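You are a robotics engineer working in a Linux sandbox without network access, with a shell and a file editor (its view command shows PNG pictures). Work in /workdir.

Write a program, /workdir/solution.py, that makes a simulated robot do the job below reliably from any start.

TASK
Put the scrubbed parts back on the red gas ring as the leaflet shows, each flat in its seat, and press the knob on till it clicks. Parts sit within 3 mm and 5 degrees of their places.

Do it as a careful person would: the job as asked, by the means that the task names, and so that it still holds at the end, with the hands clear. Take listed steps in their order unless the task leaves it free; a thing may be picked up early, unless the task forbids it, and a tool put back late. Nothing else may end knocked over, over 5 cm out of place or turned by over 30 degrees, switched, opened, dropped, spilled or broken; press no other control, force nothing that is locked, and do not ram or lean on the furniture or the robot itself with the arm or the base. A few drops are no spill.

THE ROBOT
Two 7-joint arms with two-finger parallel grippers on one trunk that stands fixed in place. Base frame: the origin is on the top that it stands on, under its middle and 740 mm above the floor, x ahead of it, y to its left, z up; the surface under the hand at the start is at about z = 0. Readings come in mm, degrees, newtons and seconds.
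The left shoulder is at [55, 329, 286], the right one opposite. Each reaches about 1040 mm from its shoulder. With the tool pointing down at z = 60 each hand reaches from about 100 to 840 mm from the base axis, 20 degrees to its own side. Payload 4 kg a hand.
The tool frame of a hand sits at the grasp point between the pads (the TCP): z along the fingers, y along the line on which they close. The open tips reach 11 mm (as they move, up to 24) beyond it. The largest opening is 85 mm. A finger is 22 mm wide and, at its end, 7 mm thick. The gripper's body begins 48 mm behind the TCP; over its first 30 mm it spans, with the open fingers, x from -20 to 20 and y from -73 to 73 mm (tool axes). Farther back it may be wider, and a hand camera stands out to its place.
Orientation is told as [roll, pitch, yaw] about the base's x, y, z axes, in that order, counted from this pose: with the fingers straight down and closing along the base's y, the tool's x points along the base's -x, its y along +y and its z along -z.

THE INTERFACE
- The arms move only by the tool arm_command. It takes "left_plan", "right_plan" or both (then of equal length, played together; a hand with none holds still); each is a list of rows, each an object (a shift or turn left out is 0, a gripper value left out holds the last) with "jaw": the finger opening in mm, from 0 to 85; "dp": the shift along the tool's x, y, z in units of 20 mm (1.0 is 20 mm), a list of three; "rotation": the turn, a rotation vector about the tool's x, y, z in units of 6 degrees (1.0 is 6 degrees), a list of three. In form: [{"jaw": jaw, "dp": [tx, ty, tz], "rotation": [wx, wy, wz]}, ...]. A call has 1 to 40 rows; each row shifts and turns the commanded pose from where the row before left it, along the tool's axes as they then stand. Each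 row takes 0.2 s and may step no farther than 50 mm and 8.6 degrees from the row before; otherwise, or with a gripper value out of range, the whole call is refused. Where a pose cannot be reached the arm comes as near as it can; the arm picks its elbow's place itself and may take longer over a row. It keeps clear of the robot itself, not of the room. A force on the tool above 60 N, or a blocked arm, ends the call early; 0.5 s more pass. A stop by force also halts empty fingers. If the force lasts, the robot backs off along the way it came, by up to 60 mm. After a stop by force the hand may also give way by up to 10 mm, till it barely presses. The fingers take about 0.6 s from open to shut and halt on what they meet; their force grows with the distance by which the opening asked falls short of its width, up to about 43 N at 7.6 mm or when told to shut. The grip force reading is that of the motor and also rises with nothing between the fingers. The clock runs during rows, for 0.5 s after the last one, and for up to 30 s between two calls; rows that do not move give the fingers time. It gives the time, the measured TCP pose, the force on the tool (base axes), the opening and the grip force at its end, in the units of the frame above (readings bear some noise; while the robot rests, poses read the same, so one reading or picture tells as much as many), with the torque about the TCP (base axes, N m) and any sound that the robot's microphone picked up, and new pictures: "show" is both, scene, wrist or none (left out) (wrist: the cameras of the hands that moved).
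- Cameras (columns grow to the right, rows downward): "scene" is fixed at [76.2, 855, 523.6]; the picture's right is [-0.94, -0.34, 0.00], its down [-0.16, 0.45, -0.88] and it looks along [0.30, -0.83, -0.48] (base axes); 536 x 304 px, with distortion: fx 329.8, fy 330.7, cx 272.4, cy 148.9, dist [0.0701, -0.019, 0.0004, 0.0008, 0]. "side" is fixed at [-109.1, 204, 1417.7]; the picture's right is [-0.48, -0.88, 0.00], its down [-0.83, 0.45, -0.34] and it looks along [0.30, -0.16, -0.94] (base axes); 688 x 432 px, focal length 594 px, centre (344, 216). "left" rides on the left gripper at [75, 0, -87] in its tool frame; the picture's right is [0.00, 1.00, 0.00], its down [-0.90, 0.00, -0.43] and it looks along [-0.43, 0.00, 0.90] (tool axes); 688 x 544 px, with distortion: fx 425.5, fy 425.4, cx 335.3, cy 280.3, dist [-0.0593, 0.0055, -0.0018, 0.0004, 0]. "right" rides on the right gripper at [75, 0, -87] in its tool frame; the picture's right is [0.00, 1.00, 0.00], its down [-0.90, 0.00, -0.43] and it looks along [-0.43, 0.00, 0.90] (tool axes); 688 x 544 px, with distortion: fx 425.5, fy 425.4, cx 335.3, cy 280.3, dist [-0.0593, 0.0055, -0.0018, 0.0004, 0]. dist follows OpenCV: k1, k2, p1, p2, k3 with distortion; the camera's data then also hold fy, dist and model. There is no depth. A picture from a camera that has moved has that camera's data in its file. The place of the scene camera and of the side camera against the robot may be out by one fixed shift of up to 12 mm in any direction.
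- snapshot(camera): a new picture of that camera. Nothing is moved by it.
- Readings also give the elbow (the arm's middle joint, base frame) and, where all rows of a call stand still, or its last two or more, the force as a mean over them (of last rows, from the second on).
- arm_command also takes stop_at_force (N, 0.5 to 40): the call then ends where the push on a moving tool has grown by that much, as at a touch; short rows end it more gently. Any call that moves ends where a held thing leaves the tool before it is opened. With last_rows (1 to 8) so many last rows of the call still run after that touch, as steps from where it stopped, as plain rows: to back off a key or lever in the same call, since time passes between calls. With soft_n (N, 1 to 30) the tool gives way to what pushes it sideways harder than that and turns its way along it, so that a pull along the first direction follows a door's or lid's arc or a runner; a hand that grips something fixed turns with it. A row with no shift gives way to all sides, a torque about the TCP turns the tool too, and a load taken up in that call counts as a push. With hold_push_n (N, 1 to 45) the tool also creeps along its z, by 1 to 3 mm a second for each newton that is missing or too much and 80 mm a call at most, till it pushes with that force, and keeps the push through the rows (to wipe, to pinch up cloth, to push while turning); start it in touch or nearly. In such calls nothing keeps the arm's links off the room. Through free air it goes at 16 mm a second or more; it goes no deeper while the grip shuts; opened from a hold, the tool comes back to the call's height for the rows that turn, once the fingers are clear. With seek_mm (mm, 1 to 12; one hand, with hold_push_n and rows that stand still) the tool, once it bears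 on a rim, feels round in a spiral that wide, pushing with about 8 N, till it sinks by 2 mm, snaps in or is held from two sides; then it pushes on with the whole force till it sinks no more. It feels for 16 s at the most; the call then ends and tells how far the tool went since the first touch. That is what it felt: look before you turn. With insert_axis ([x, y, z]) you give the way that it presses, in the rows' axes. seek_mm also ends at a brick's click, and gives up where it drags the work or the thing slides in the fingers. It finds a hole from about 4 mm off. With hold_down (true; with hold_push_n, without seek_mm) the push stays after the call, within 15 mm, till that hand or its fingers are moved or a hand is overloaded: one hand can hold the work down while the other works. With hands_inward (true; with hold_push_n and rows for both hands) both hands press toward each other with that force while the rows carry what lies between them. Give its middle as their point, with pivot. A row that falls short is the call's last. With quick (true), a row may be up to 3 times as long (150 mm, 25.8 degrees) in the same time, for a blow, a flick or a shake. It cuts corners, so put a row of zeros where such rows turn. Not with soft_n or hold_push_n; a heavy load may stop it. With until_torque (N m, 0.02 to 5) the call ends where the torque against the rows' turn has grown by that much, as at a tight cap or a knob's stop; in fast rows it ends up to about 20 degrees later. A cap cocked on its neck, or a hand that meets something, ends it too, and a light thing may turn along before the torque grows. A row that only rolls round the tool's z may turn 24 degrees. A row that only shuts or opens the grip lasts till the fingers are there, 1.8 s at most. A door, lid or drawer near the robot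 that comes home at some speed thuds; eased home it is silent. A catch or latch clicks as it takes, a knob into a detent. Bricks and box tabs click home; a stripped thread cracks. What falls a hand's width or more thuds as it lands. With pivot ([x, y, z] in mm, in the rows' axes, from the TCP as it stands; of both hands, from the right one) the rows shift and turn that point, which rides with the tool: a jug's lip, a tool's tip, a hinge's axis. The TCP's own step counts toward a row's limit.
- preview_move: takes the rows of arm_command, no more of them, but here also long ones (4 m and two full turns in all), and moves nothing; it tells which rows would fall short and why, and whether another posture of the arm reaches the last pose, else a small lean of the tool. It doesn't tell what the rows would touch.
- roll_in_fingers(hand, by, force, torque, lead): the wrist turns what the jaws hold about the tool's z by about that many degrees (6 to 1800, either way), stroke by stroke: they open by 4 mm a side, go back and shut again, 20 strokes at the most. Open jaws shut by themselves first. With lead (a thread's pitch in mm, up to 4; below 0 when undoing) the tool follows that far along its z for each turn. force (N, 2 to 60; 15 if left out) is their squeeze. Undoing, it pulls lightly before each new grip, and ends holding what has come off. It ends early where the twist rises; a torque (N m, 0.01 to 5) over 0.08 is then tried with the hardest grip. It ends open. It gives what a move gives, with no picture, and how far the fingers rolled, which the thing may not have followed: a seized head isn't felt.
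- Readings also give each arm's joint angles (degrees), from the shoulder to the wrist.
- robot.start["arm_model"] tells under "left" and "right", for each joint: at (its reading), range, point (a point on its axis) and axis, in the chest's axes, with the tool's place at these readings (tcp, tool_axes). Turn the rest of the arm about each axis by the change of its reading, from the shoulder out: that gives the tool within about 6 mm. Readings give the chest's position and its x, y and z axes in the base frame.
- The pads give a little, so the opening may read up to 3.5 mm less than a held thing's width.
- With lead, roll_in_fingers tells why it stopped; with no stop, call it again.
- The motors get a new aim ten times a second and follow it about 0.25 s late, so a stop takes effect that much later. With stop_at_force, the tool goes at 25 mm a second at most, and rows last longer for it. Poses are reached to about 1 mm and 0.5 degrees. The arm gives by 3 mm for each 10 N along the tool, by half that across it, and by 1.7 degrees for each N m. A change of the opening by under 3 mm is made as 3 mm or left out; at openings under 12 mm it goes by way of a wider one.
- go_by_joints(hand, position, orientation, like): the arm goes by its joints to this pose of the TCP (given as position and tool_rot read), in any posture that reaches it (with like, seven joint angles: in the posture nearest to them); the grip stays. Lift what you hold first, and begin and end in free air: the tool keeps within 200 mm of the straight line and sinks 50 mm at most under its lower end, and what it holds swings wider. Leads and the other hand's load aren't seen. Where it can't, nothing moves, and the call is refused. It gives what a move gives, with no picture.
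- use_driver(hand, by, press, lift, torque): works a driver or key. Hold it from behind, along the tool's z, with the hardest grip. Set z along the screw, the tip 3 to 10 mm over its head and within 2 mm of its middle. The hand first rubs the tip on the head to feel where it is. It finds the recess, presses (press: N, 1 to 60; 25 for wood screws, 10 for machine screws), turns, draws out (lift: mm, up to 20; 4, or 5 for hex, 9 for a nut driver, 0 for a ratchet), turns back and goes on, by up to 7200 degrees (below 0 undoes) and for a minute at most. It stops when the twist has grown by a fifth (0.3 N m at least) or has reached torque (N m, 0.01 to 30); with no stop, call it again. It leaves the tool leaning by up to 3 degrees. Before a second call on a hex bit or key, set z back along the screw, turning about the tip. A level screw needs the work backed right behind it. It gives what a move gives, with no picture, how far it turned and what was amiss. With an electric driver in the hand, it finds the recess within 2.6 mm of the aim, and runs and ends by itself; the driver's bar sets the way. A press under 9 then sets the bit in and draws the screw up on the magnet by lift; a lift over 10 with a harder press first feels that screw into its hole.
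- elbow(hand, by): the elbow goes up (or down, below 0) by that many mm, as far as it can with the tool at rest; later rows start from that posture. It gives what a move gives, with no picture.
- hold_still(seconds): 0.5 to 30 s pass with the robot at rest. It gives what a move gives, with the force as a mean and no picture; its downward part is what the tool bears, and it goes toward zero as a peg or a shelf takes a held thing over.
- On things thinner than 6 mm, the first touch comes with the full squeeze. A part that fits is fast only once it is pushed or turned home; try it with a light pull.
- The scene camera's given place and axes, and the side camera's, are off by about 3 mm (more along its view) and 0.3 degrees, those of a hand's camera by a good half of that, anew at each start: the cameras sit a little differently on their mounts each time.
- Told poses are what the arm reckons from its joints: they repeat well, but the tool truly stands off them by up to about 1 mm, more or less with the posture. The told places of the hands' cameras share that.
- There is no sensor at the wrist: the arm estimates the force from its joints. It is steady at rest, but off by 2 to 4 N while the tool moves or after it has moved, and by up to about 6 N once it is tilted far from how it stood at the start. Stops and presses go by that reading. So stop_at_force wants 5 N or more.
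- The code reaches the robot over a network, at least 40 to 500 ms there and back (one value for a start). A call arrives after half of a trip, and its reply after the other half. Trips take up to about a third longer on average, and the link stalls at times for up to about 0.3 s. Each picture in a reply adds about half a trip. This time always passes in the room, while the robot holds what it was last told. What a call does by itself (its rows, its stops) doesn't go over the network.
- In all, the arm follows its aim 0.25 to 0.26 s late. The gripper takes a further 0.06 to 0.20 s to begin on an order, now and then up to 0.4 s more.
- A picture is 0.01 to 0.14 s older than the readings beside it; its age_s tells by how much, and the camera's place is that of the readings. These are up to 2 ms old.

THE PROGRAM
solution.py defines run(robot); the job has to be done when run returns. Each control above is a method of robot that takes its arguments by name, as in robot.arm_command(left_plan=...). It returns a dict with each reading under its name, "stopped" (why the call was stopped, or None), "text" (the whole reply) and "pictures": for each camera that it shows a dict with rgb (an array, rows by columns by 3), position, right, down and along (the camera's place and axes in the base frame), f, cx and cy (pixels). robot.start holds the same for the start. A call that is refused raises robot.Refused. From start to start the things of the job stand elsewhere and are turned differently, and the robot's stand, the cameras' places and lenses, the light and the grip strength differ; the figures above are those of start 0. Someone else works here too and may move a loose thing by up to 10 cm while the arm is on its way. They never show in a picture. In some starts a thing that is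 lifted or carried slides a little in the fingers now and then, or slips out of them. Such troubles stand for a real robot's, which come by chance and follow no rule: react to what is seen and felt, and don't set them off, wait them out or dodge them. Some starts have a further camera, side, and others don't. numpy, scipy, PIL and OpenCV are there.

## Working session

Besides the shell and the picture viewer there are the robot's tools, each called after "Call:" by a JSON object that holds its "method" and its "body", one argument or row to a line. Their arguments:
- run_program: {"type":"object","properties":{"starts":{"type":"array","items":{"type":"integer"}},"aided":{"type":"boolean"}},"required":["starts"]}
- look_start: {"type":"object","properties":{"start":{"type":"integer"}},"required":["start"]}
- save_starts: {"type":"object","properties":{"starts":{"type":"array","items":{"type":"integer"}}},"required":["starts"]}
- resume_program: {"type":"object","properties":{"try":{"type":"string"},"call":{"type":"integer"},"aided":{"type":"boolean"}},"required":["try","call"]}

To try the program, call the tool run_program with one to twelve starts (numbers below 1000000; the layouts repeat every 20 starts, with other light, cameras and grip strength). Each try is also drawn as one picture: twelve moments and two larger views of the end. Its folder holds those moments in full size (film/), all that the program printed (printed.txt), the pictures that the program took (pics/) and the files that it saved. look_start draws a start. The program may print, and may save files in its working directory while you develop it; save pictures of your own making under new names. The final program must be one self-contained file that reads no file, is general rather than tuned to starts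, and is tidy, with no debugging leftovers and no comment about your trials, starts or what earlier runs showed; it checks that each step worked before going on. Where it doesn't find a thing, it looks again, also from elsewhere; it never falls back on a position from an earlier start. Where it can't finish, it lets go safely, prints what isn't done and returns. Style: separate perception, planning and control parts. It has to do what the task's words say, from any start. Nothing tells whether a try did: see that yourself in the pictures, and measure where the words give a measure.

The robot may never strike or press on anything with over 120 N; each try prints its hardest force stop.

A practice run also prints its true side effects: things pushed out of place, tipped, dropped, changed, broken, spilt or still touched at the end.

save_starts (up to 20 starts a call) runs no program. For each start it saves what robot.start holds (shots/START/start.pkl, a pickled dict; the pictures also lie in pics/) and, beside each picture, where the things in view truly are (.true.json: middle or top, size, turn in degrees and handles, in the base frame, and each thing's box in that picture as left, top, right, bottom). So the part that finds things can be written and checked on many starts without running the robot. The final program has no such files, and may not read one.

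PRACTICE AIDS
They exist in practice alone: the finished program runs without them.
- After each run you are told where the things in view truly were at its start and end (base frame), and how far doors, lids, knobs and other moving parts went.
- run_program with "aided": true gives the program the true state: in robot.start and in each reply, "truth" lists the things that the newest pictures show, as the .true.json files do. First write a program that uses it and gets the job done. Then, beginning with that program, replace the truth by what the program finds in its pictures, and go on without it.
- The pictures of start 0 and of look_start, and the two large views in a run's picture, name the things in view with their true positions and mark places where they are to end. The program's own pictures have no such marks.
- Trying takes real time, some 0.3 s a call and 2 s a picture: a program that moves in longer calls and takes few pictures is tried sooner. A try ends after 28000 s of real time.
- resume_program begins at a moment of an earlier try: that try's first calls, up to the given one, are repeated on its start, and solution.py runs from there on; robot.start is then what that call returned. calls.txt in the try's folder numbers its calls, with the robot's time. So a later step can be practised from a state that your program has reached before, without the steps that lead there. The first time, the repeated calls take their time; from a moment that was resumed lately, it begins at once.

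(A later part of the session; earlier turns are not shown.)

Call:
{"method": "run_program", "body": {
  "starts": [43,55,62,63,65,68,70,72,76,77],
  "aided": true
}}

```text
start 43: the program ran to its end; ended at 551 s after 210 calls; force stops 0; side effects: none; picture: runs/021_start43/film.png
truly, at the start (base frame, mm): gas ring middle [345.0, 21.0, 40.0], turned -91.0 degrees; drip dish middle [430.0, 280.0, 11.0], turned -88.0 degrees; burner base middle [252.0, 250.0, 22.0], turned -88.0 degrees; large crown middle [248.0, -261.0, 13.0], turned -79.0 degrees; cover ring middle [272.0, -383.0, 9.0], turned -79.0 degrees; small crown middle [473.0, 405.0, 17.0], turned -88.0 degrees; burner cap middle [408.0, 403.0, 9.0], turned -88.0 degrees; pan support middle [434.0, -290.0, 42.0], turned -79.0 degrees; pot trivet middle [264.0, 368.0, 12.0], turned -88.0 degrees; control knob middle [351.0, 401.0, 14.0], turned -88.0 degrees; gas ring leaflet middle [649.0, -14.0, 133.0], turned -90.0 degrees; burner tray middle [351.0, 313.0, 9.0], turned -88.0 degrees; trivet tray middle [363.0, -304.0, 7.0], turned -79.0 degrees
truly, at the end (base frame, mm): gas ring middle [345.0, 21.0, 40.0], turned -91.0 degrees; drip dish middle [359.0, 22.0, 69.0], turned -88.0 degrees; burner base middle [359.0, 20.0, 84.0], turned -89.0 degrees; large crown middle [359.0, 21.0, 94.0], turned -88.0 degrees; cover ring middle [360.0, 22.0, 104.0], turned -90.0 degrees; small crown middle [359.0, 20.0, 105.0], turned -91.0 degrees; burner cap middle [360.0, 20.0, 118.0], turned -87.0 degrees; pan support middle [359.0, 22.0, 100.0], turned -91.0 degrees; pot trivet middle [359.0, 21.0, 140.0], turned -91.0 degrees; control knob middle [229.0, 23.0, 72.0],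 turned -90.0 degrees; orange cloth middle [363.0, -570.0, 26.0], its own corners [[437.0, -607.0, 3.0], [354.0, -523.0, 3.0], [266.0, -515.0, 3.0], [362.0, -694.0, 3.0]], 28% lying open; burner tray middle [350.0, 313.0, 9.0], turned -88.0 degrees; trivet tray middle [363.0, -304.0, 7.0], turned -79.0 degrees; soap box middle [230.0, -740.0, 17.0], turned -86.0 degrees; steel wool box middle [140.0, -740.0, 20.0], turned -93.0 degrees; polish tin middle [50.0, -750.0, 16.0], turned -90.0 degrees
Setback: the drip dish isn't where it was
Setback: stopped in row 7 (left hand): the held thing left the tool; the commanded pose is now the measured one
Setback: the pan support can't be seated as it is held
All parts are seated and the knob has clicked on.

start 55: the program ran to its end; ended at 391 s after 166 calls; force stops 0; side effects: none; picture: runs/021_start55/film.png
truly, at the start (base frame, mm): gas ring middle [384.0, 19.0, 40.0], turned -89.0 degrees; drip dish middle [437.0, 268.0, 11.0], turned -89.0 degrees; burner base middle [260.0, 240.0, 22.0], turned -89.0 degrees; large crown middle [266.0, -268.0, 13.0], turned -76.0 degrees; cover ring middle [296.0, -389.0, 9.0], turned -76.0 degrees; small crown middle [483.0, 391.0, 17.0], turned -89.0 degrees; burner cap middle [418.0, 390.0, 9.0], turned -89.0 degrees; pan support middle [454.0, -288.0, 42.0], turned -76.0 degrees; pot trivet middle [273.0, 358.0, 12.0], turned -89.0 degrees; control knob middle [361.0, 389.0, 14.0], turned -89.0 degrees; burner tray middle [359.0, 301.0, 9.0], turned -89.0 degrees; gas ring leaflet middle [649.0, -14.0, 133.0], turned -90.0 degrees; trivet tray middle [384.0, -305.0, 7.0], turned -76.0 degrees
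truly, at the end (base frame, mm): gas ring middle [384.0, 19.0, 40.0], turned -89.0 degrees; drip dish middle [397.0, 19.0, 69.0], turned -91.0 degrees; burner base middle [398.0, 18.0, 84.0], turned -90.0 degrees; large crown middle [398.0, 19.0, 94.0], turned -89.0 degrees; cover ring middle [398.0, 20.0, 104.0], turned -88.0 degrees; small crown middle [398.0, 19.0, 105.0], turned -89.0 degrees; burner cap middle [398.0, 18.0, 118.0], turned -89.0 degrees; pan support middle [398.0, 20.0, 100.0], turned -89.0 degrees; pot trivet middle [398.0, 20.0, 140.0], turned -89.0 degrees; control knob middle [268.0, 18.0, 72.0], turned -88.0 degrees; orange cloth middle [363.0, -570.0, 26.0], its own corners [[437.0, -607.0, 3.0], [354.0, -523.0, 3.0], [266.0, -515.0, 3.0], [362.0, -694.0, 3.0]], 28% lying open; trivet tray middle [384.0, -305.0, 7.0], turned -76.0 degrees; burner tray middle [359.0, 301.0, 9.0], turned -89.0 degrees; soap box middle [230.0, -740.0, 17.0], turned -86.0 degrees; steel wool box middle [140.0, -740.0, 20.0], turned -93.0 degrees; polish tin middle [50.0, -750.0, 16.0], turned -90.0 degrees
All parts are seated and the knob has clicked on.

start 62: the program ran to its end; ended at 405 s after 160 calls; force stops 0; side effects: none; picture: runs/021_start62/film.png
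truly, at the start (base frame, mm): gas ring middle [384.0, 108.0, 40.0], turned -89.0 degrees; drip dish middle [419.0, 378.0, 11.0], turned -94.0 degrees; burner base middle [240.0, 364.0, 22.0], turned -94.0 degrees; large crown middle [236.0, -186.0, 13.0], turned -76.0 degrees; cover ring middle [267.0, -307.0, 9.0], turned -76.0 degrees; small crown middle [474.0, 498.0, 17.0], turned -94.0 degrees; burner cap middle [409.0, 502.0, 9.0], turned -94.0 degrees; pan support middle [423.0, -205.0, 42.0], turned -76.0 degrees; pot trivet middle [262.0, 481.0, 12.0], turned -94.0 degrees; control knob middle [352.0, 505.0, 14.0], turned -94.0 degrees; burner tray middle [343.0, 418.0, 9.0], turned -94.0 degrees; gas ring leaflet middle [649.0, 86.0, 133.0], turned -90.0 degrees; trivet tray middle [354.0, -223.0, 7.0], turned -76.0 degrees
truly, at the end (base frame, mm): gas ring middle [384.0, 108.0, 40.0], turned -89.0 degrees; drip dish middle [398.0, 108.0, 69.0], turned -89.0 degrees; burner base middle [398.0, 108.0, 84.0], turned -90.0 degrees; large crown middle [398.0, 109.0, 94.0], turned -88.0 degrees; cover ring middle [398.0, 109.0, 104.0], turned -90.0 degrees; small crown middle [399.0, 108.0, 105.0], turned -89.0 degrees; burner cap middle [399.0, 109.0, 118.0], turned -88.0 degrees; pan support middle [398.0, 108.0, 100.0], turned -89.0 degrees; pot trivet middle [398.0, 108.0, 140.0], turned -88.0 degrees; control knob middle [268.0, 105.0, 72.0], turned -89.0 degrees; orange cloth middle [363.0, -470.0, 26.0], its own corners [[437.0, -507.0, 3.0], [354.0, -423.0, 3.0], [266.0, -415.0, 3.0], [362.0, -594.0, 3.0]], 28% lying open; burner tray middle [343.0, 418.0, 9.0], turned -94.0 degrees; soap box middle [230.0, -640.0, 17.0], turned -86.0 degrees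; steel wool box middle [140.0, -640.0, 20.0], turned -93.0 degrees; trivet tray middle [354.0, -223.0, 7.0], turned -76.0 degrees; polish tin middle [50.0, -650.0, 16.0], turned -90.0 degrees
All parts are seated and the knob has clicked on.

start 63: the program ran to its end; ended at 405 s after 162 calls; force stops 0; side effects: none; picture: runs/021_start63/film.png
truly, at the start (base frame, mm): gas ring middle [345.0, 21.0, 40.0], turned -91.0 degrees; drip dish middle [430.0, 280.0, 11.0], turned -88.0 degrees; burner base middle [252.0, 250.0, 22.0], turned -88.0 degrees; large crown middle [248.0, -261.0, 13.0], turned -79.0 degrees; cover ring middle [272.0, -383.0, 9.0], turned -79.0 degrees; small crown middle [473.0, 405.0, 17.0], turned -88.0 degrees; burner cap middle [408.0, 403.0, 9.0], turned -88.0 degrees; pan support middle [434.0, -290.0, 42.0], turned -79.0 degrees; pot trivet middle [264.0, 368.0, 12.0], turned -88.0 degrees; control knob middle [351.0, 401.0, 14.0], turned -88.0 degrees; gas ring leaflet middle [649.0, -14.0, 133.0], turned -90.0 degrees; burner tray middle [351.0, 313.0, 9.0], turned -88.0 degrees; trivet tray middle [363.0, -304.0, 7.0], turned -79.0 degrees
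truly, at the end (base frame, mm): gas ring middle [345.0, 21.0, 40.0], turned -91.0 degrees; drip dish middle [359.0, 21.0, 69.0], turned -91.0 degrees; burner base middle [359.0, 20.0, 84.0], turned -91.0 degrees; large crown middle [359.0, 20.0, 94.0], turned -89.0 degrees; cover ring middle [359.0, 21.0, 104.0], turned -92.0 degrees; small crown middle [359.0, 21.0, 105.0], turned -91.0 degrees; burner cap middle [359.0, 20.0, 118.0], turned -91.0 degrees; pan support middle [359.0, 22.0, 100.0], turned -91.0 degrees; pot trivet middle [359.0, 22.0, 140.0], turned -91.0 degrees; control knob middle [229.0, 23.0, 72.0], turned -91.0 degrees; orange cloth middle [363.0, -570.0, 26.0], its own corners [[437.0, -607.0, 3.0], [354.0, -523.0, 3.0], [266.0, -515.0, 3.0], [362.0, -694.0, 3.0]], 28% lying open; burner tray middle [350.0, 313.0, 9.0], turned -88.0 degrees; trivet tray middle [363.0, -304.0, 7.0], turned -79.0 degrees; soap box middle [230.0, -740.0, 17.0], turned -86.0 degrees; steel wool box middle [140.0, -740.0, 20.0], turned -93.0 degrees
All parts are seated and the knob has clicked on.

start 65: the program ran to its end; ended at 383 s after 164 calls; force stops 0; side effects: none; picture: runs/021_start65/film.png
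truly, at the start (base frame, mm): gas ring middle [372.0, 12.0, 40.0], turned -91.0 degrees; drip dish middle [438.0, 297.0, 11.0], turned -86.0 degrees; burner base middle [262.0, 259.0, 22.0], turned -86.0 degrees; large crown middle [242.0, -255.0, 13.0], turned -82.0 degrees; cover ring middle [259.0, -379.0, 9.0], turned -82.0 degrees; small crown middle [476.0, 423.0, 17.0], turned -86.0 degrees; burner cap middle [412.0, 418.0, 9.0], turned -86.0 degrees; pan support middle [426.0, -297.0, 42.0], turned -82.0 degrees; pot trivet middle [269.0, 378.0, 12.0], turned -86.0 degrees; control knob middle [355.0, 414.0, 14.0], turned -86.0 degrees; gas ring leaflet middle [649.0, -14.0, 133.0], turned -90.0 degrees; burner tray middle [358.0, 326.0, 9.0], turned -86.0 degrees; trivet tray middle [355.0, -306.0, 7.0], turned -82.0 degrees
truly, at the end (base frame, mm): gas ring middle [372.0, 12.0, 40.0], turned -91.0 degrees; drip dish middle [385.0, 12.0, 69.0], turned -91.0 degrees; burner base middle [385.0, 11.0, 84.0], turned -91.0 degrees; large crown middle [386.0, 12.0, 94.0], turned -90.0 degrees; cover ring middle [386.0, 12.0, 104.0], turned -92.0 degrees; small crown middle [385.0, 11.0, 105.0], turned -91.0 degrees; burner cap middle [386.0, 11.0, 118.0], turned -98.0 degrees; pan support middle [386.0, 12.0, 100.0], turned -91.0 degrees; pot trivet middle [386.0, 12.0, 140.0], turned -91.0 degrees; control knob middle [256.0, 14.0, 72.0], turned -88.0 degrees; orange cloth middle [363.0, -570.0, 26.0], its own corners [[437.0, -607.0, 3.0], [354.0, -523.0, 3.0], [266.0, -515.0, 3.0], [362.0, -694.0, 3.0]], 28% lying open; burner tray middle [359.0, 326.0, 9.0], turned -86.0 degrees; trivet tray middle [355.0, -306.0, 7.0], turned -82.0 degrees; soap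 box middle [230.0, -740.0, 17.0], turned -86.0 degrees; steel wool box middle [140.0, -740.0, 20.0], turned -93.0 degrees; polish tin middle [50.0, -750.0, 16.0], turned -90.0 degrees
All parts are seated and the knob has clicked on.

start 68: the program ran to its end; ended at 504 s after 185 calls; force stops 0; side effects: none; picture: runs/021_start68/film.png
truly, at the start (base frame, mm): gas ring middle [368.0, 9.0, 40.0], turned -87.0 degrees; drip dish middle [425.0, 272.0, 11.0], turned -94.0 degrees; burner base middle [246.0, 259.0, 22.0], turned -94.0 degrees; large crown middle [254.0, -273.0, 13.0], turned -80.0 degrees; cover ring middle [275.0, -397.0, 9.0], turned -80.0 degrees; small crown middle [480.0, 391.0, 17.0], turned -94.0 degrees; burner cap middle [416.0, 396.0, 9.0], turned -94.0 degrees; pan support middle [439.0, -307.0, 42.0], turned -80.0 degrees; pot trivet middle [269.0, 376.0, 12.0], turned -94.0 degrees; control knob middle [359.0, 400.0, 14.0], turned -94.0 degrees; burner tray middle [350.0, 312.0, 9.0], turned -94.0 degrees; gas ring leaflet middle [649.0, -14.0, 133.0], turned -90.0 degrees; trivet tray middle [368.0, -320.0, 7.0], turned -80.0 degrees
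truly, at the end (base frame, mm): gas ring middle [368.0, 9.0, 40.0], turned -87.0 degrees; drip dish middle [382.0, 10.0, 69.0], turned -87.0 degrees; burner base middle [383.0, 9.0, 84.0], turned -88.0 degrees; large crown middle [383.0, 9.0, 94.0], turned -88.0 degrees; cover ring middle [383.0, 10.0, 104.0], turned -86.0 degrees; small crown middle [382.0, 9.0, 105.0], turned -76.0 degrees; burner cap middle [383.0, 10.0, 118.0], turned -87.0 degrees; pan support middle [382.0, 10.0, 100.0], turned -87.0 degrees; pot trivet middle [382.0, 9.0, 140.0], turned -87.0 degrees; control knob middle [252.0, 3.0, 72.0], turned -87.0 degrees; orange cloth middle [363.0, -570.0, 26.0], its own corners [[437.0, -607.0, 3.0], [354.0, -523.0, 3.0], [266.0, -515.0, 3.0], [362.0, -694.0, 3.0]], 28% lying open; trivet tray middle [368.0, -320.0, 7.0], turned -80.0 degrees; burner tray middle [350.0, 312.0, 9.0], turned -94.0 degrees; soap box middle [230.0, -740.0, 17.0], turned -86.0 degrees; steel wool box middle [140.0, -740.0, 20.0], turned -93.0 degrees; polish tin middle [50.0, -750.0, 16.0], turned -90.0 degrees
Setback: the small crown isn't in the fingers as it should be
All parts are seated and the knob has clicked on.

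start 70: the program ran to its end; ended at 477 s after 183 calls; force stops 0; side effects: none; picture: runs/021_start70/film.png
truly, at the start (base frame, mm): gas ring middle [368.0, 117.0, 40.0], turned -89.0 degrees; drip dish middle [444.0, 385.0, 11.0], turned -90.0 degrees; burner base middle [266.0, 360.0, 22.0], turned -90.0 degrees; large crown middle [230.0, -141.0, 13.0], turned -83.0 degrees; cover ring middle [245.0, -265.0, 9.0], turned -83.0 degrees; small crown middle [491.0, 508.0, 17.0], turned -90.0 degrees; burner cap middle [426.0, 508.0, 9.0], turned -90.0 degrees; pan support middle [414.0, -183.0, 42.0], turned -83.0 degrees; pot trivet middle [281.0, 478.0, 12.0], turned -90.0 degrees; control knob middle [369.0, 508.0, 14.0], turned -90.0 degrees; burner tray middle [366.0, 420.0, 9.0], turned -90.0 degrees; gas ring leaflet middle [649.0, 86.0, 133.0], turned -90.0 degrees; trivet tray middle [342.0, -192.0, 7.0], turned -83.0 degrees
truly, at the end (base frame, mm): gas ring middle [368.0, 117.0, 40.0], turned -89.0 degrees; drip dish middle [383.0, 119.0, 69.0], turned -90.0 degrees; burner base middle [383.0, 117.0, 84.0], turned -94.0 degrees; large crown middle [382.0, 117.0, 94.0], turned -89.0 degrees; cover ring middle [382.0, 118.0, 104.0], turned -88.0 degrees; small crown middle [383.0, 117.0, 105.0], turned -90.0 degrees; burner cap middle [383.0, 117.0, 118.0], turned -89.0 degrees; pan support middle [383.0, 117.0, 100.0], turned -89.0 degrees; pot trivet middle [383.0, 118.0, 140.0], turned -89.0 degrees; control knob middle [252.0, 116.0, 72.0], turned -93.0 degrees; orange cloth middle [363.0, -470.0, 26.0], its own corners [[437.0, -507.0, 3.0], [354.0, -423.0, 3.0], [266.0, -415.0, 3.0], [362.0, -594.0, 3.0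]], 28% lying open; burner tray middle [366.0, 420.0, 9.0], turned -90.0 degrees; soap box middle [230.0, -640.0, 17.0], turned -86.0 degrees; steel wool box middle [140.0, -640.0, 20.0], turned -93.0 degrees; trivet tray middle [342.0, -192.0, 7.0], turned -83.0 degrees; polish tin middle [50.0, -650.0, 16.0], turned -90.0 degrees
truly, parts that move: brown carton left top flap turns from 90 (shut) to 0 (open) degrees: 0 at the start, 0 to 0 on the way, 0 at the end
Setback: stopped in row 5 (left hand): the held thing left the tool; the commanded pose is now the measured one
All parts are seated and the knob has clicked on.

start 72: the program ran to its end; ended at 722 s after 254 calls; force stops 0; side effects: none; picture: runs/021_start72/film.png
truly, at the start (base frame, mm): gas ring middle [325.0, 68.0, 40.0], turned -93.0 degrees; drip dish middle [377.0, 337.0, 11.0], turned -91.0 degrees; burner base middle [199.0, 314.0, 22.0], turned -91.0 degrees; large crown middle [204.0, -215.0, 13.0], turned -81.0 degrees; cover ring middle [223.0, -339.0, 9.0], turned -81.0 degrees; small crown middle [425.0, 460.0, 17.0], turned -91.0 degrees; burner cap middle [360.0, 461.0, 9.0], turned -91.0 degrees; pan support middle [388.0, -253.0, 42.0], turned -81.0 degrees; pot trivet middle [215.0, 432.0, 12.0], turned -91.0 degrees; control knob middle [303.0, 461.0, 14.0], turned -91.0 degrees; gas ring leaflet middle [599.0, 36.0, 133.0], turned -90.0 degrees; burner tray middle [299.0, 373.0, 9.0], turned -91.0 degrees; trivet tray middle [317.0, -263.0, 7.0], turned -81.0 degrees
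truly, at the end (base frame, mm): gas ring middle [325.0, 68.0, 40.0], turned -93.0 degrees; drip dish middle [340.0, 67.0, 69.0], turned -93.0 degrees; burner base middle [339.0, 66.0, 84.0], turned -96.0 degrees; large crown middle [339.0, 67.0, 94.0], turned -92.0 degrees; cover ring middle [338.0, 66.0, 104.0], turned -94.0 degrees; small crown middle [340.0, 67.0, 105.0], turned -92.0 degrees; burner cap middle [340.0, 67.0, 118.0], turned -94.0 degrees; pan support middle [339.0, 67.0, 100.0], turned -93.0 degrees; pot trivet middle [339.0, 67.0, 140.0], turned -93.0 degrees; control knob middle [209.0, 74.0, 72.0], turned -88.0 degrees; orange cloth middle [313.0, -520.0, 26.0], its own corners [[387.0, -557.0, 3.0], [304.0, -473.0, 3.0], [216.0, -465.0, 3.0], [312.0, -644.0, 3.0]], 28% lying open; burner tray middle [299.0, 373.0, 9.0], turned -91.0 degrees; trivet tray middle [317.0, -263.0, 7.0], turned -81.0 degrees; soap box middle [180.0, -690.0, 17.0], turned -86.0 degrees; steel wool box middle [90.0, -690.0, 20.0], turned -93.0 degrees
Setback: stopped in row 4 (left hand): the held thing left the tool; the commanded pose is now the measured one
Setback: stopped in row 4 (left hand): the held thing left the tool; the commanded pose is now the measured one
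Setback: stopped in row 10 (right hand): the force on the tool changed by as much as was asked; the commanded pose now lies on the row's line, as far along as the tool got
All parts are seated and the knob has clicked on.

start 76: the program ran to its end; ended at 461 s after 182 calls; force stops 0; side effects: none; picture: runs/021_start76/film.png
truly, at the start (base frame, mm): gas ring middle [349.0, 13.0, 40.0], turned -92.0 degrees; drip dish middle [425.0, 295.0, 11.0], turned -98.0 degrees; burner base middle [245.0, 294.0, 22.0], turned -98.0 degrees; large crown middle [233.0, -250.0, 13.0], turned -84.0 degrees; cover ring middle [247.0, -374.0, 9.0], turned -84.0 degrees; small crown middle [488.0, 411.0, 17.0], turned -98.0 degrees; burner cap middle [424.0, 419.0, 9.0], turned -98.0 degrees; pan support middle [417.0, -294.0, 42.0], turned -84.0 degrees; pot trivet middle [276.0, 409.0, 12.0], turned -98.0 degrees; control knob middle [368.0, 427.0, 14.0], turned -98.0 degrees; burner tray middle [353.0, 340.0, 9.0], turned -98.0 degrees; gas ring leaflet middle [649.0, -14.0, 133.0], turned -90.0 degrees
truly, at the end (base frame, mm): gas ring middle [349.0, 13.0, 40.0], turned -92.0 degrees; drip dish middle [362.0, 14.0, 69.0], turned -92.0 degrees; burner base middle [363.0, 13.0, 84.0], turned -91.0 degrees; large crown middle [362.0, 14.0, 94.0], turned -88.0 degrees; cover ring middle [363.0, 14.0, 104.0], turned -93.0 degrees; small crown middle [363.0, 14.0, 105.0], turned -92.0 degrees; burner cap middle [363.0, 13.0, 118.0], turned -92.0 degrees; pan support middle [363.0, 14.0, 100.0], turned -92.0 degrees; pot trivet middle [363.0, 13.0, 140.0], turned -91.0 degrees; control knob middle [233.0, 17.0, 72.0], turned -92.0 degrees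; orange cloth middle [363.0, -570.0, 26.0], its own corners [[437.0, -607.0, 3.0], [354.0, -523.0, 3.0], [266.0, -515.0, 3.0], [362.0, -694.0, 3.0]], 28% lying open; burner tray middle [353.0, 340.0, 9.0], turned -98.0 degrees; trivet tray middle [345.0, -302.0, 7.0], turned -84.0 degrees; soap box middle [230.0, -740.0, 17.0], turned -86.0 degrees; steel wool box middle [140.0, -740.0, 20.0], turned -93.0 degrees
Setback: stopped in row 3 (left hand): the held thing left the tool; the commanded pose is now the measured one
All parts are seated and the knob has clicked on.

start 77: the program ran to its end; ended at 530 s after 210 calls; force stops 0; side effects: none; picture: runs/021_start77/film.png
truly, at the start (base frame, mm): gas ring middle [310.0, 50.0, 40.0], turned -90.0 degrees; drip dish middle [398.0, 325.0, 11.0], turned -90.0 degrees; burner base middle [220.0, 300.0, 22.0], turned -90.0 degrees; large crown middle [209.0, -209.0, 13.0], turned -82.0 degrees; cover ring middle [225.0, -333.0, 9.0], turned -82.0 degrees; small crown middle [445.0, 448.0, 17.0], turned -90.0 degrees; burner cap middle [380.0, 448.0, 9.0], turned -90.0 degrees; pan support middle [393.0, -249.0, 42.0], turned -82.0 degrees; pot trivet middle [235.0, 418.0, 12.0], turned -90.0 degrees; control knob middle [323.0, 448.0, 14.0], turned -90.0 degrees; gas ring leaflet middle [599.0, 36.0, 133.0], turned -90.0 degrees; burner tray middle [320.0, 360.0, 9.0], turned -90.0 degrees
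truly, at the end (base frame, mm): gas ring middle [310.0, 50.0, 40.0], turned -90.0 degrees; drip dish middle [324.0, 51.0, 69.0], turned -92.0 degrees; burner base middle [323.0, 50.0, 84.0], turned -90.0 degrees; large crown middle [324.0, 50.0, 94.0], turned -89.0 degrees; cover ring middle [325.0, 51.0, 104.0], turned -97.0 degrees; small crown middle [324.0, 49.0, 105.0], turned -87.0 degrees; burner cap middle [324.0, 49.0, 118.0], turned -85.0 degrees; pan support middle [324.0, 51.0, 100.0], turned -90.0 degrees; pot trivet middle [325.0, 50.0, 140.0], turned -90.0 degrees; control knob middle [194.0, 50.0, 72.0], turned -93.0 degrees; orange cloth middle [313.0, -520.0, 26.0], its own corners [[387.0, -557.0, 3.0], [304.0, -473.0, 3.0], [216.0, -465.0, 3.0], [312.0, -644.0, 3.0]], 28% lying open; burner tray middle [320.0, 360.0, 9.0], turned -90.0 degrees; trivet tray middle [321.0, -259.0, 7.0], turned -82.0 degrees; soap box middle [180.0, -690.0, 17.0], turned -86.0 degrees; steel wool box middle [90.0, -690.0, 20.0], turned -93.0 degrees
Setback: stopped in row 4 (right hand): the held thing left the tool; the commanded pose is now the measured one
Setback: the pan support can't be seated as it is held
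All parts are seated and the knob has clicked on.
```

```bash
cd /workdir; n=$(grep -n "isn't in the fingers" runs/021_start68/log.txt | cut -d: -f1); sed -n "$((n-16)),$((n+24))p" runs/021_start68/log.txt | cut -c1-230; echo; n=$(grep -n "PRINT.*force on the tool" runs/021_start72/log.txt | cut -d: -f1); sed -n "$((n-11)),$((n+22))p" runs/021_start72/log.txt | cut -c1-230
```

```text
== lift small crown
  [l t=251.2 [480.2, 392.3, 72.4] [-0.6, 0.1, 86.0] err [-0.5, -0.2, 0.2, 0.0, 0.0, 0.0] F [-0.9, -1.4, -3.2] jaw 34.0 26.3 J [-27, 37, -26, 109, 25, 39, 80]   ]
  [view 46 left t=251.2 cpu=25] TRUE small crown [480.0, 391.0, 48.0] tilt 1
    held small crown 0.73 [480.18 391.66  35.2 ] yaw -4.00 tilt 0.89 [-0.4  -0.55  0.44  0.18 -0.3   0.  ]
  [l t=256.7 [382.5, 10.7, 168.5] [0.3, 0.1, 92.7] err [0.3, 0.1, -0.7, 0.1, 0.0, 0.1] F [-1.5, -1.5, -1.1] jaw 33.6 25.3 J [24, 32, -31, 96, 18, 57, 26]   ]
  [view 47 left t=256.7 cpu=25] TRUE small crown [382.0, 10.0, 139.0] tilt 0
    held small crown 0.66 [381.94   9.73 127.01] yaw 2.70 tilt 0.33 [-0.04 -0.3  -4.3  -0.2   0.3   0.  ]
    ring 0.78 [ 0.17 -0.33  0.14  0.03 -0.11  0.12]
== lower small crown
  [l t=259.2 [382.0, 10.4, 147.3] [-0.2, 0.0, 92.7] err [0.2, -0.0, 0.7, -0.0, -0.1, -0.0] F [-0.1, 0.3, -0.5] jaw 33.2 25.2 J [25, 33, -30, 98, 20, 54, 25]   ]
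  [view 48 left t=259.2 cpu=25] TRUE small crown [382.0, 10.0, 117.0] tilt 0
    held small crown 0.71 [381.56   9.84 105.31] yaw 2.70 tilt 0.62 [-0.23  0.31 -0.5   0.59  0.16 -0.  ]
    ring 0.78 [ 0.02 -0.3   0.11  0.03 -0.11 -0.04]
  [l t=262.1 [382.0, 10.3, 134.4] [0.1, 0.5, 92.7] err [0.1, -0.3, 1.8, 0.1, 0.4, 0.1] F [-1.9, 1.1, 3.3] jaw 33.2 25.8 J [25, 34, -30, 99, 20, 52, 24]   ]
  [l t=263.2 [381.3, 9.2, 136.9] [-0.4, 0.8, 92.5] err [-0.7, -1.1, 2.5, -0.3, -0.5, -0.2] F [-2.7, 0.5, 6.1] jaw 27.6 25.9 J [25, 34, -30, 100, 20, 51, 24]   ]
  [view 49 left t=263.2 cpu=25] TRUE small crown [384.0, 8.0, 105.0] tilt 4
PRINT Setback: the small crown isn't in the fingers as it should be
== set_down
  [l t=264.8 [381.3, 9.2, 136.9] [-0.4, 0.8, 92.5] err [0.0, 0.0, 0.0, 0.0, 0.0, 0.0] F [-2.8, 0.5, 6.0] jaw 27.6 25.8 J [25, 34, -30, 100, 20, 51, 24]   ]
== lift small crown
  [l t=266.3 [382.1, 10.9, 167.1] [-0.1, 0.7, 92.6] err [0.8, 1.7, -4.7, 0.1, 0.3, 0.1] F [-0.3, 0.4, -4.6] jaw 27.6 25.9 J [24, 31, -31, 97, 18, 56, 26]   ]
  [view 50 left t=266.3 cpu=25] TRUE small crown [384.0, 10.0, 136.0] tilt 4
    held small crown 0.64 [383.44  10.12 124.02] yaw 2.60 tilt 3.48 [ 1.83  0.3  -1.1  -0.18  3.41  0.  ]
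  [l t=270.4 [382.0, 261.0, 173.1] [-3.2, 0.3, 90.1] err [0.3, 0.2, 0.1, 0.3, 0.4, 0.1] F [-0.8, -1.3, -2.1] jaw 27.6 25.5 J [-15, 14, -32, 121, 12, 44, 65]   ]
  [view 51 left t=270.4 cpu=26] TRUE small crown [386.0, 260.0, 142.0] tilt 1
    held small crown 0.73 [385.44 260.65 129.52] yaw 0.13 tilt 0.59 [-0.18  0.18 -0.63 -0.23  0.22  0.  ]
  [l t=272.7 [382.2, 259.3, 83.6] [-4.0, 0.5, 89.5] err [0.5, -1.2, 0.1, -0.1, -0.2, -0.5] F [1.0, -0.9, -3.5] jaw 27.6 25.1 J [-5, 25, -23, 129, 24, 25, 53]   ]
  [l t=275.9 [381.7, 259.5, 47.6] [-4.0, 0.5, 89.6] err [-0.5, 0.2, 47.6, 0.0, 0.0, 0.1] F [-1.2, -2.7, 0.3] jaw 27.6 25.7 J [0, 30, -16, 131, 29, 17, 48] stopped in row 11 (left hand): the force on the tool changed by as much as 
== release small crown
  [l t=277.6 [381.8, 259.5, 47.6] [-4.0, 0.5, 89.6] err [0.1, 0.0, 0.0, 0.0, 0.0, 0.0] F [-0.7, -2.8, -1.1] jaw 38.4 0.2 J [0, 30, -16, 131, 29, 17, 48]   ]
  [l t=279.4 [382.1, 259.4, 66.4] [-4.1, 0.5, 89.6] err [0.3, -0.1, 0.3, -0.0, -0.1, 0.0] F [-0.1, -1.0, -3.0] jaw 38.4 0.1 J [-3, 28, -20, 130, 27, 21, 51]   ]
  [l t=281.2 [381.9, 259.1, 95.8] [-3.8, 0.6, 89.6] err [0.1, -0.4, -0.3, -0.1, 0.2, -0.0] F [-1.7, -1.0, -1.8] jaw 84.7 0.1 J [-7, 24, -25, 128, 22, 28, 55]   ]
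  [view 52 left t=281.2 cpu=26] TRUE small crown [386.0, 259.0, 17.0] tilt 0
    fit small crown 0.62 0.58 33 [386.02 259.4    3.31] yaw -0.36 tilt 0.14 [ 0.27  0.43 -0.77  0.25  0.12  0.  ]
== inspect
  [l t=285.6 [338.2, 8.4, 231.3] [0.2, -10.3, 0.3] err [-0.0, -0.3, -0.4, 0.2, -0.3, 0.3] F [-0.8, -1.5, -3.4] jaw 84.7 0.0 J [17, 25, -54, 102, 34, 63, 97]   ]
  [l t=286.7 [338.2, 8.8, 231.4] [0.1, -10.3, 0.4] err [0.0, 0.4, 0.1, -0.1, -0.0, 0.1] F [-0.8, -1.4, -3.4] jaw 84.7 0.1 J [17, 25, -54, 102, 34, 63, 97]   ]
  [view 53 left t=286.7 cpu=26] TRUE small crown [386.0, 259.0, 17.0] tilt 0
  [l t=290.3 [384.0, 54.8, 222.1] [0.0, 20.1, 59.8] err [0.3, -0.5, -0.1, -0.1, 0.1, -0.2] F [-0.3, -2.2, -2.8] jaw 84.7 0.1 J [-8, 30, -50, 99, 2, 58, 82]   ]
  [l t=291.5 [383.9, 54.7, 222.1] [0.0, 20.0, 59.8] err [-0.1, -0.1, 0.0, 0.1, -0.1, -0.0] F [-0.3, -2.2, -2.8] jaw 84.7 0.0 J [-8, 30, -50, 99, 3, 58, 82]   ]
  [view 54 left t=291.5 cpu=26] TRUE small crown [386.0, 259.0, 17.0] tilt 0

  [r t=466.9 [394.2, -299.4, 82.1] [-0.1, 0.0, -81.5] err [0.2, 0.0, 0.4, 0.0, -0.1, 0.1] F [1.3, 1.8, 0.3] jaw 7.7 33.0 J [20, 26, 19, 126, -16, 31, 110]   ]
== lift pan support
  [r t=470.6 [394.7, -298.4, 184.5] [-0.1, -0.4, -81.5] err [0.5, 1.0, -0.7, -0.4, -0.1, 0.0] F [-0.1, 0.6, -4.7] jaw 7.7 33.2 J [26, 14, 25, 117, -7, 51, 101]   ]
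  [view 85 right t=470.6 cpu=36] TRUE pan support [388.0, -252.0, 144.0] tilt 0
    held pan support 0.84 [ 387.19 -252.36  105.85] yaw 8.43 tilt 0.54 [-0.51  0.12 -1.05 -0.12  0.06 -0.07]
  [r t=483.6 [335.0, 19.3, 294.5] [0.1, 0.3, -92.3] err [-0.8, -1.6, -0.5, 0.2, -0.0, 0.3] F [1.0, -0.3, -5.3] jaw 7.7 32.6 J [59, 19, 10, 86, -4, 75, 40]   ]
  [view 86 right t=483.6 cpu=36] TRUE pan support [337.0, 67.0, 255.0] tilt 0
    held pan support 0.86 [336.45  66.46 216.54] yaw -2.35 tilt 0.10 [-0.11 -0.43  0.12 -0.12 -0.05  0.02]
    ring 0.78 [-0.47 -1.86 -0.53  0.07  0.07 -0.17]
== lower pan support
  [r t=486.9 [334.5, 19.5, 258.4] [-0.2, 0.4, -92.3] err [-1.0, 0.3, 111.0, 0.1, 0.1, 0.5] F [-0.2, 2.0, -3.9] jaw 7.9 32.7 J [58, 21, 9, 90, -4, 69, 40] stopped in row 10 (right hand): the force on the tool changed by as much as 
PRINT Setback: stopped in row 10 (right hand): the force on the tool changed by as much as was asked; the commanded pose now lies on the row's line, as far along as the tool got
== set_down
  [r t=488.5 [334.5, 19.4, 258.3] [-0.2, 0.4, -92.3] err [0.0, -0.1, -0.1, 0.0, 0.0, 0.0] F [-0.1, 1.7, -3.1] jaw 7.9 32.6 J [58, 21, 9, 90, -4, 69, 40]   ]
== lift pan support
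  [r t=490.6 [334.9, 19.9, 295.4] [-0.2, 0.4, -92.3] err [0.4, 0.5, 0.7, 0.0, 0.0, 0.0] F [0.6, 1.7, -6.1] jaw 7.9 32.6 J [58, 19, 9, 85, -4, 76, 39]   ]
  [view 87 right t=490.6 cpu=36] TRUE pan support [335.0, 15.0, 235.0] tilt 75
    held pan support 0.73 [331.89 -22.37 226.13] yaw -1.86 tilt 75.27 [ -4.06 -89.57   8.6  -75.37   3.24   0.57]
  [r t=507.0 [273.5, -325.6, 294.5] [0.1, 47.0, -90.8] err [-2.4, 0.2, -0.5, -0.0, -0.1, -0.6] F [0.5, 1.2, -7.2] jaw 7.9 32.9 J [8, 13, 66, 122, -33, 97, 160]   ]
  [view 88 right t=507.0 cpu=41] TRUE pan support [274.0, -299.0, 244.0] tilt 45
    held pan support 0.76 [ 272.6  -326.37  218.1 ] yaw -0.74 tilt 44.93 [ -0.24 -22.02   1.98 -16.27   0.26  -0.15]
  [r t=517.0 [276.4, -323.6, 176.1] [0.1, 46.6, -90.4] err [0.6, -0.7, 1.2, -0.4, 0.0, -0.3] F [-0.5, 1.9, -6.9] jaw 7.9 32.9 J [-22, 26, 32, 131, -39, 75, 172]   ]
  [r t=520.2 [276.0, -321.8, 139.5] [0.0, 46.9, -90.2] err [-0.4, 1.8, 139.5, 0.3, 0.1, 0.3] F [0.5, 2.7, -5.2] jaw 7.9 33.2 J [-38, 30, 10, 133, -39, 64, 170] stopped in row 12 (right hand): the force on the tool changed by as mu
== release pan support
  [r t=522.2 [276.7, -322.9, 139.3] [0.0, 47.0, -90.2] err [0.7, -1.1, -0.2, 0.1, -0.0, 0.0] F [0.3, 2.6, -1.7] jaw 11.2 0.0 J [-38, 30, 10, 132, -39, 64, 170]   ]
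  [r t=524.5 [276.3, -322.7, 169.9] [0.1, 46.9, -90.2] err [-0.4, 0.2, -0.1, -0.1, -0.1, -0.1] F [-2.1, 1.6, -2.3] jaw 11.2 0.1 J [-38, 25, 10, 131, -36, 69, 166]   ]
  [r t=526.2 [276.5, -323.5, 200.1] [0.1, 46.9, -89.8] err [-0.2, -0.6, 0.1, -0.1, -0.1, 0.3] F [-0.2, 2.4, -1.3] jaw 85.1 0.0 J [-37, 20, 10, 129, -34, 74, 161]   ]
  [view 89 right t=526.2 cpu=45] TRUE pan support [276.0, -353.0, 40.0] tilt 1
    fit pan support 0.18 0.23 -50 [ 275.71 -325.36   62.44] yaw 1.01 tilt 44.31 [ 0.69 -2.65 -0.67  0.72 -0.14  1.11]
== search pan support
  [r t=528.6 [290.2, -378.8, 222.2] [0.3, 20.2, -75.0] err [-0.0, 0.6, 0.1, 0.3, -0.2, -0.1] F [-1.3, 1.9, -0.7] jaw 85.1 0.1 J [-25, 6, 6, 121, -16, 68, 144]   ]
  [r t=529.7 [290.0, -378.7, 222.1] [0.3, 20.2, -75.0] err [-0.2, 0.1, -0.1, 0.0, 0.0, 0.0] F [-1.3, 1.9, -0.7] jaw 85.1 0.2 J [-25, 6, 6, 121, -16, 68, 144]   ]
  [view 90 right t=529.7 cpu=45] TRUE pan support [276.0, -353.0, 40.0] tilt 1
  [r t=533.4 [316.9, -281.8, 221.7] [0.1, -10.3, -135.1] err [0.7, -0.3, -0.5, -0.3, 0.1, -0.1] F [-0.4, 1.0, -0.1] jaw 85.1 0.1 J [17, 7, 1, 118, 5, 65, 26]   ]
```

```bash
cd /workdir/dev; ls -la; wc -l p[0-9]_*.py; cat build.sh
```

```text
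total 328
drwxr-xr-x 4 agent agent  4096 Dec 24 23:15 .
drwxr-xr-x 8 agent agent  4096 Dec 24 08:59 ..
-rw-r--r-- 1 agent agent  2534 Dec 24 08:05 base.py
-rwxr-xr-x 1 agent agent   110 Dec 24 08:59 build.sh
-rw-r--r-- 1 agent agent  2803 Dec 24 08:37 bundle.py
-rw-r--r-- 1 agent agent  4497 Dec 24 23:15 debug.py
-rw-r--r-- 1 agent agent  1244 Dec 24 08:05 e1.py
-rw-r--r-- 1 agent agent  2310 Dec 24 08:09 e2.py
-rw-r--r-- 1 agent agent  2201 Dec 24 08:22 e3.py
-rw-r--r-- 1 agent agent  1436 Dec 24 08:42 e4.py
-rw-r--r-- 1 agent agent  6299 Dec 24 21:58 e5.py
-rw-r--r-- 1 agent agent  1689 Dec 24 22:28 e6.py
-rw-r--r-- 1 agent agent   575 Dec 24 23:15 e7.py
-rw-r--r-- 1 agent agent   351 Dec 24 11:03 ed.py
drwxr-xr-x 2 agent agent  4096 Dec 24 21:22 final1
-rw-r--r-- 1 agent agent  2193 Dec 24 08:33 geo.py
-rw-r--r-- 1 agent agent  3223 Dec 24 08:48 joint.py
-rw-r--r-- 1 agent agent  2726 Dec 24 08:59 lib.py
-rw-r--r-- 1 agent agent   907 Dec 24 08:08 mont.py
drwxr-xr-x 2 agent agent  4096 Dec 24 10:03 old8
-rw-r--r-- 1 agent agent  2311 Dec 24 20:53 p0_head.py
-rw-r--r-- 1 agent agent  5310 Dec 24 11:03 p1_solids.py
-rw-r--r-- 1 agent agent  6981 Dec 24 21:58 p2_models.py
-rw-r--r-- 1 agent agent 15549 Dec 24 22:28 p3_vision.py
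-rw-r--r-- 1 agent agent 12696 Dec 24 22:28 p4_scene.py
-rw-r--r-- 1 agent agent 12016 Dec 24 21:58 p5_plan.py
-rw-r--r-- 1 agent agent  5415 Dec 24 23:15 p6_hand.py
-rw-r--r-- 1 agent agent 15871 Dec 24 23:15 p7_job.py
-rw-r--r-- 1 agent agent  1600 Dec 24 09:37 resume.py
-rw-r--r-- 1 agent agent   135 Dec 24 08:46 t1.py
-rw-r--r-- 1 agent agent   812 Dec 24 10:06 t10.py
-rw-r--r-- 1 agent agent   168 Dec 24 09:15 t11.py
-rw-r--r-- 1 agent agent  4570 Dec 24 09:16 t12.py
-rw-r--r-- 1 agent agent   971 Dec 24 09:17 t13.py
-rw-r--r-- 1 agent agent   312 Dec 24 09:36 t14.py
-rw-r--r-- 1 agent agent  2011 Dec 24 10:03 t15.py
-rw-r--r-- 1 agent agent   850 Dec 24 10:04 t16.py
-rw-r--r-- 1 agent agent  1018 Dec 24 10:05 t17.py
-rw-r--r-- 1 agent agent   871 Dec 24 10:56 t18.py
-rw-r--r-- 1 agent agent   819 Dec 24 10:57 t19.py
-rw-r--r-- 1 agent agent  1551 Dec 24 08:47 t2.py
-rw-r--r-- 1 agent agent   501 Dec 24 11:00 t20.py
-rw-r--r-- 1 agent agent  1017 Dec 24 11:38 t21.py
-rw-r--r-- 1 agent agent  1381 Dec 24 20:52 t22.py
-rw-r--r-- 1 agent agent   360 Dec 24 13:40 t23.py
-rw-r--r-- 1 agent agent   868 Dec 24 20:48 t24.py
-rw-r--r-- 1 agent agent  1359 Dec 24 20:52 t25.py
-rw-r--r-- 1 agent agent  1031 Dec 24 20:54 t26.py
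-rw-r--r-- 1 agent agent   883 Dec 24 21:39 t27.py
-rw-r--r-- 1 agent agent  1186 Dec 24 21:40 t28.py
-rw-r--r-- 1 agent agent  2019 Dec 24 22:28 t29.py
-rw-r--r-- 1 agent agent  3479 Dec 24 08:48 t3.py
-rw-r--r-- 1 agent agent  1833 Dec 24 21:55 t30.py
-rw-r--r-- 1 agent agent   507 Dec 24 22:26 t31.py
-rw-r--r-- 1 agent agent   840 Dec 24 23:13 t32.py
-rw-r--r-- 1 agent agent  1743 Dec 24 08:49 t4.py
-rw-r--r-- 1 agent agent  2728 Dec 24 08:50 t5.py
-rw-r--r-- 1 agent agent   554 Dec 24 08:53 t6.py
-rw-r--r-- 1 agent agent   279 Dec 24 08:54 t7.py
-rw-r--r-- 1 agent agent  1567 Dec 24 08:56 t8.py
-rw-r--r-- 1 agent agent   875 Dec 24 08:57 t9.py
-rw-r--r-- 1 agent agent  1414 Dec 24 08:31 tomo.py
-rw-r--r-- 1 agent agent  2085 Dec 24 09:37 x1.py
-rw-r--r-- 1 agent agent  1537 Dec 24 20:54 x2.py
-rw-r--r-- 1 agent agent  2180 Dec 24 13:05 x3.py
   86 p0_head.py
  104 p1_solids.py
  140 p2_models.py
  269 p3_vision.py
  227 p4_scene.py
  228 p5_plan.py
  123 p6_hand.py
  353 p7_job.py
 1530 total
#!/bin/sh
cd /workdir/dev; cat p[0-9]_*.py debug.py $1 > ../solution.py; python3 -m py_compile ../solution.py
```

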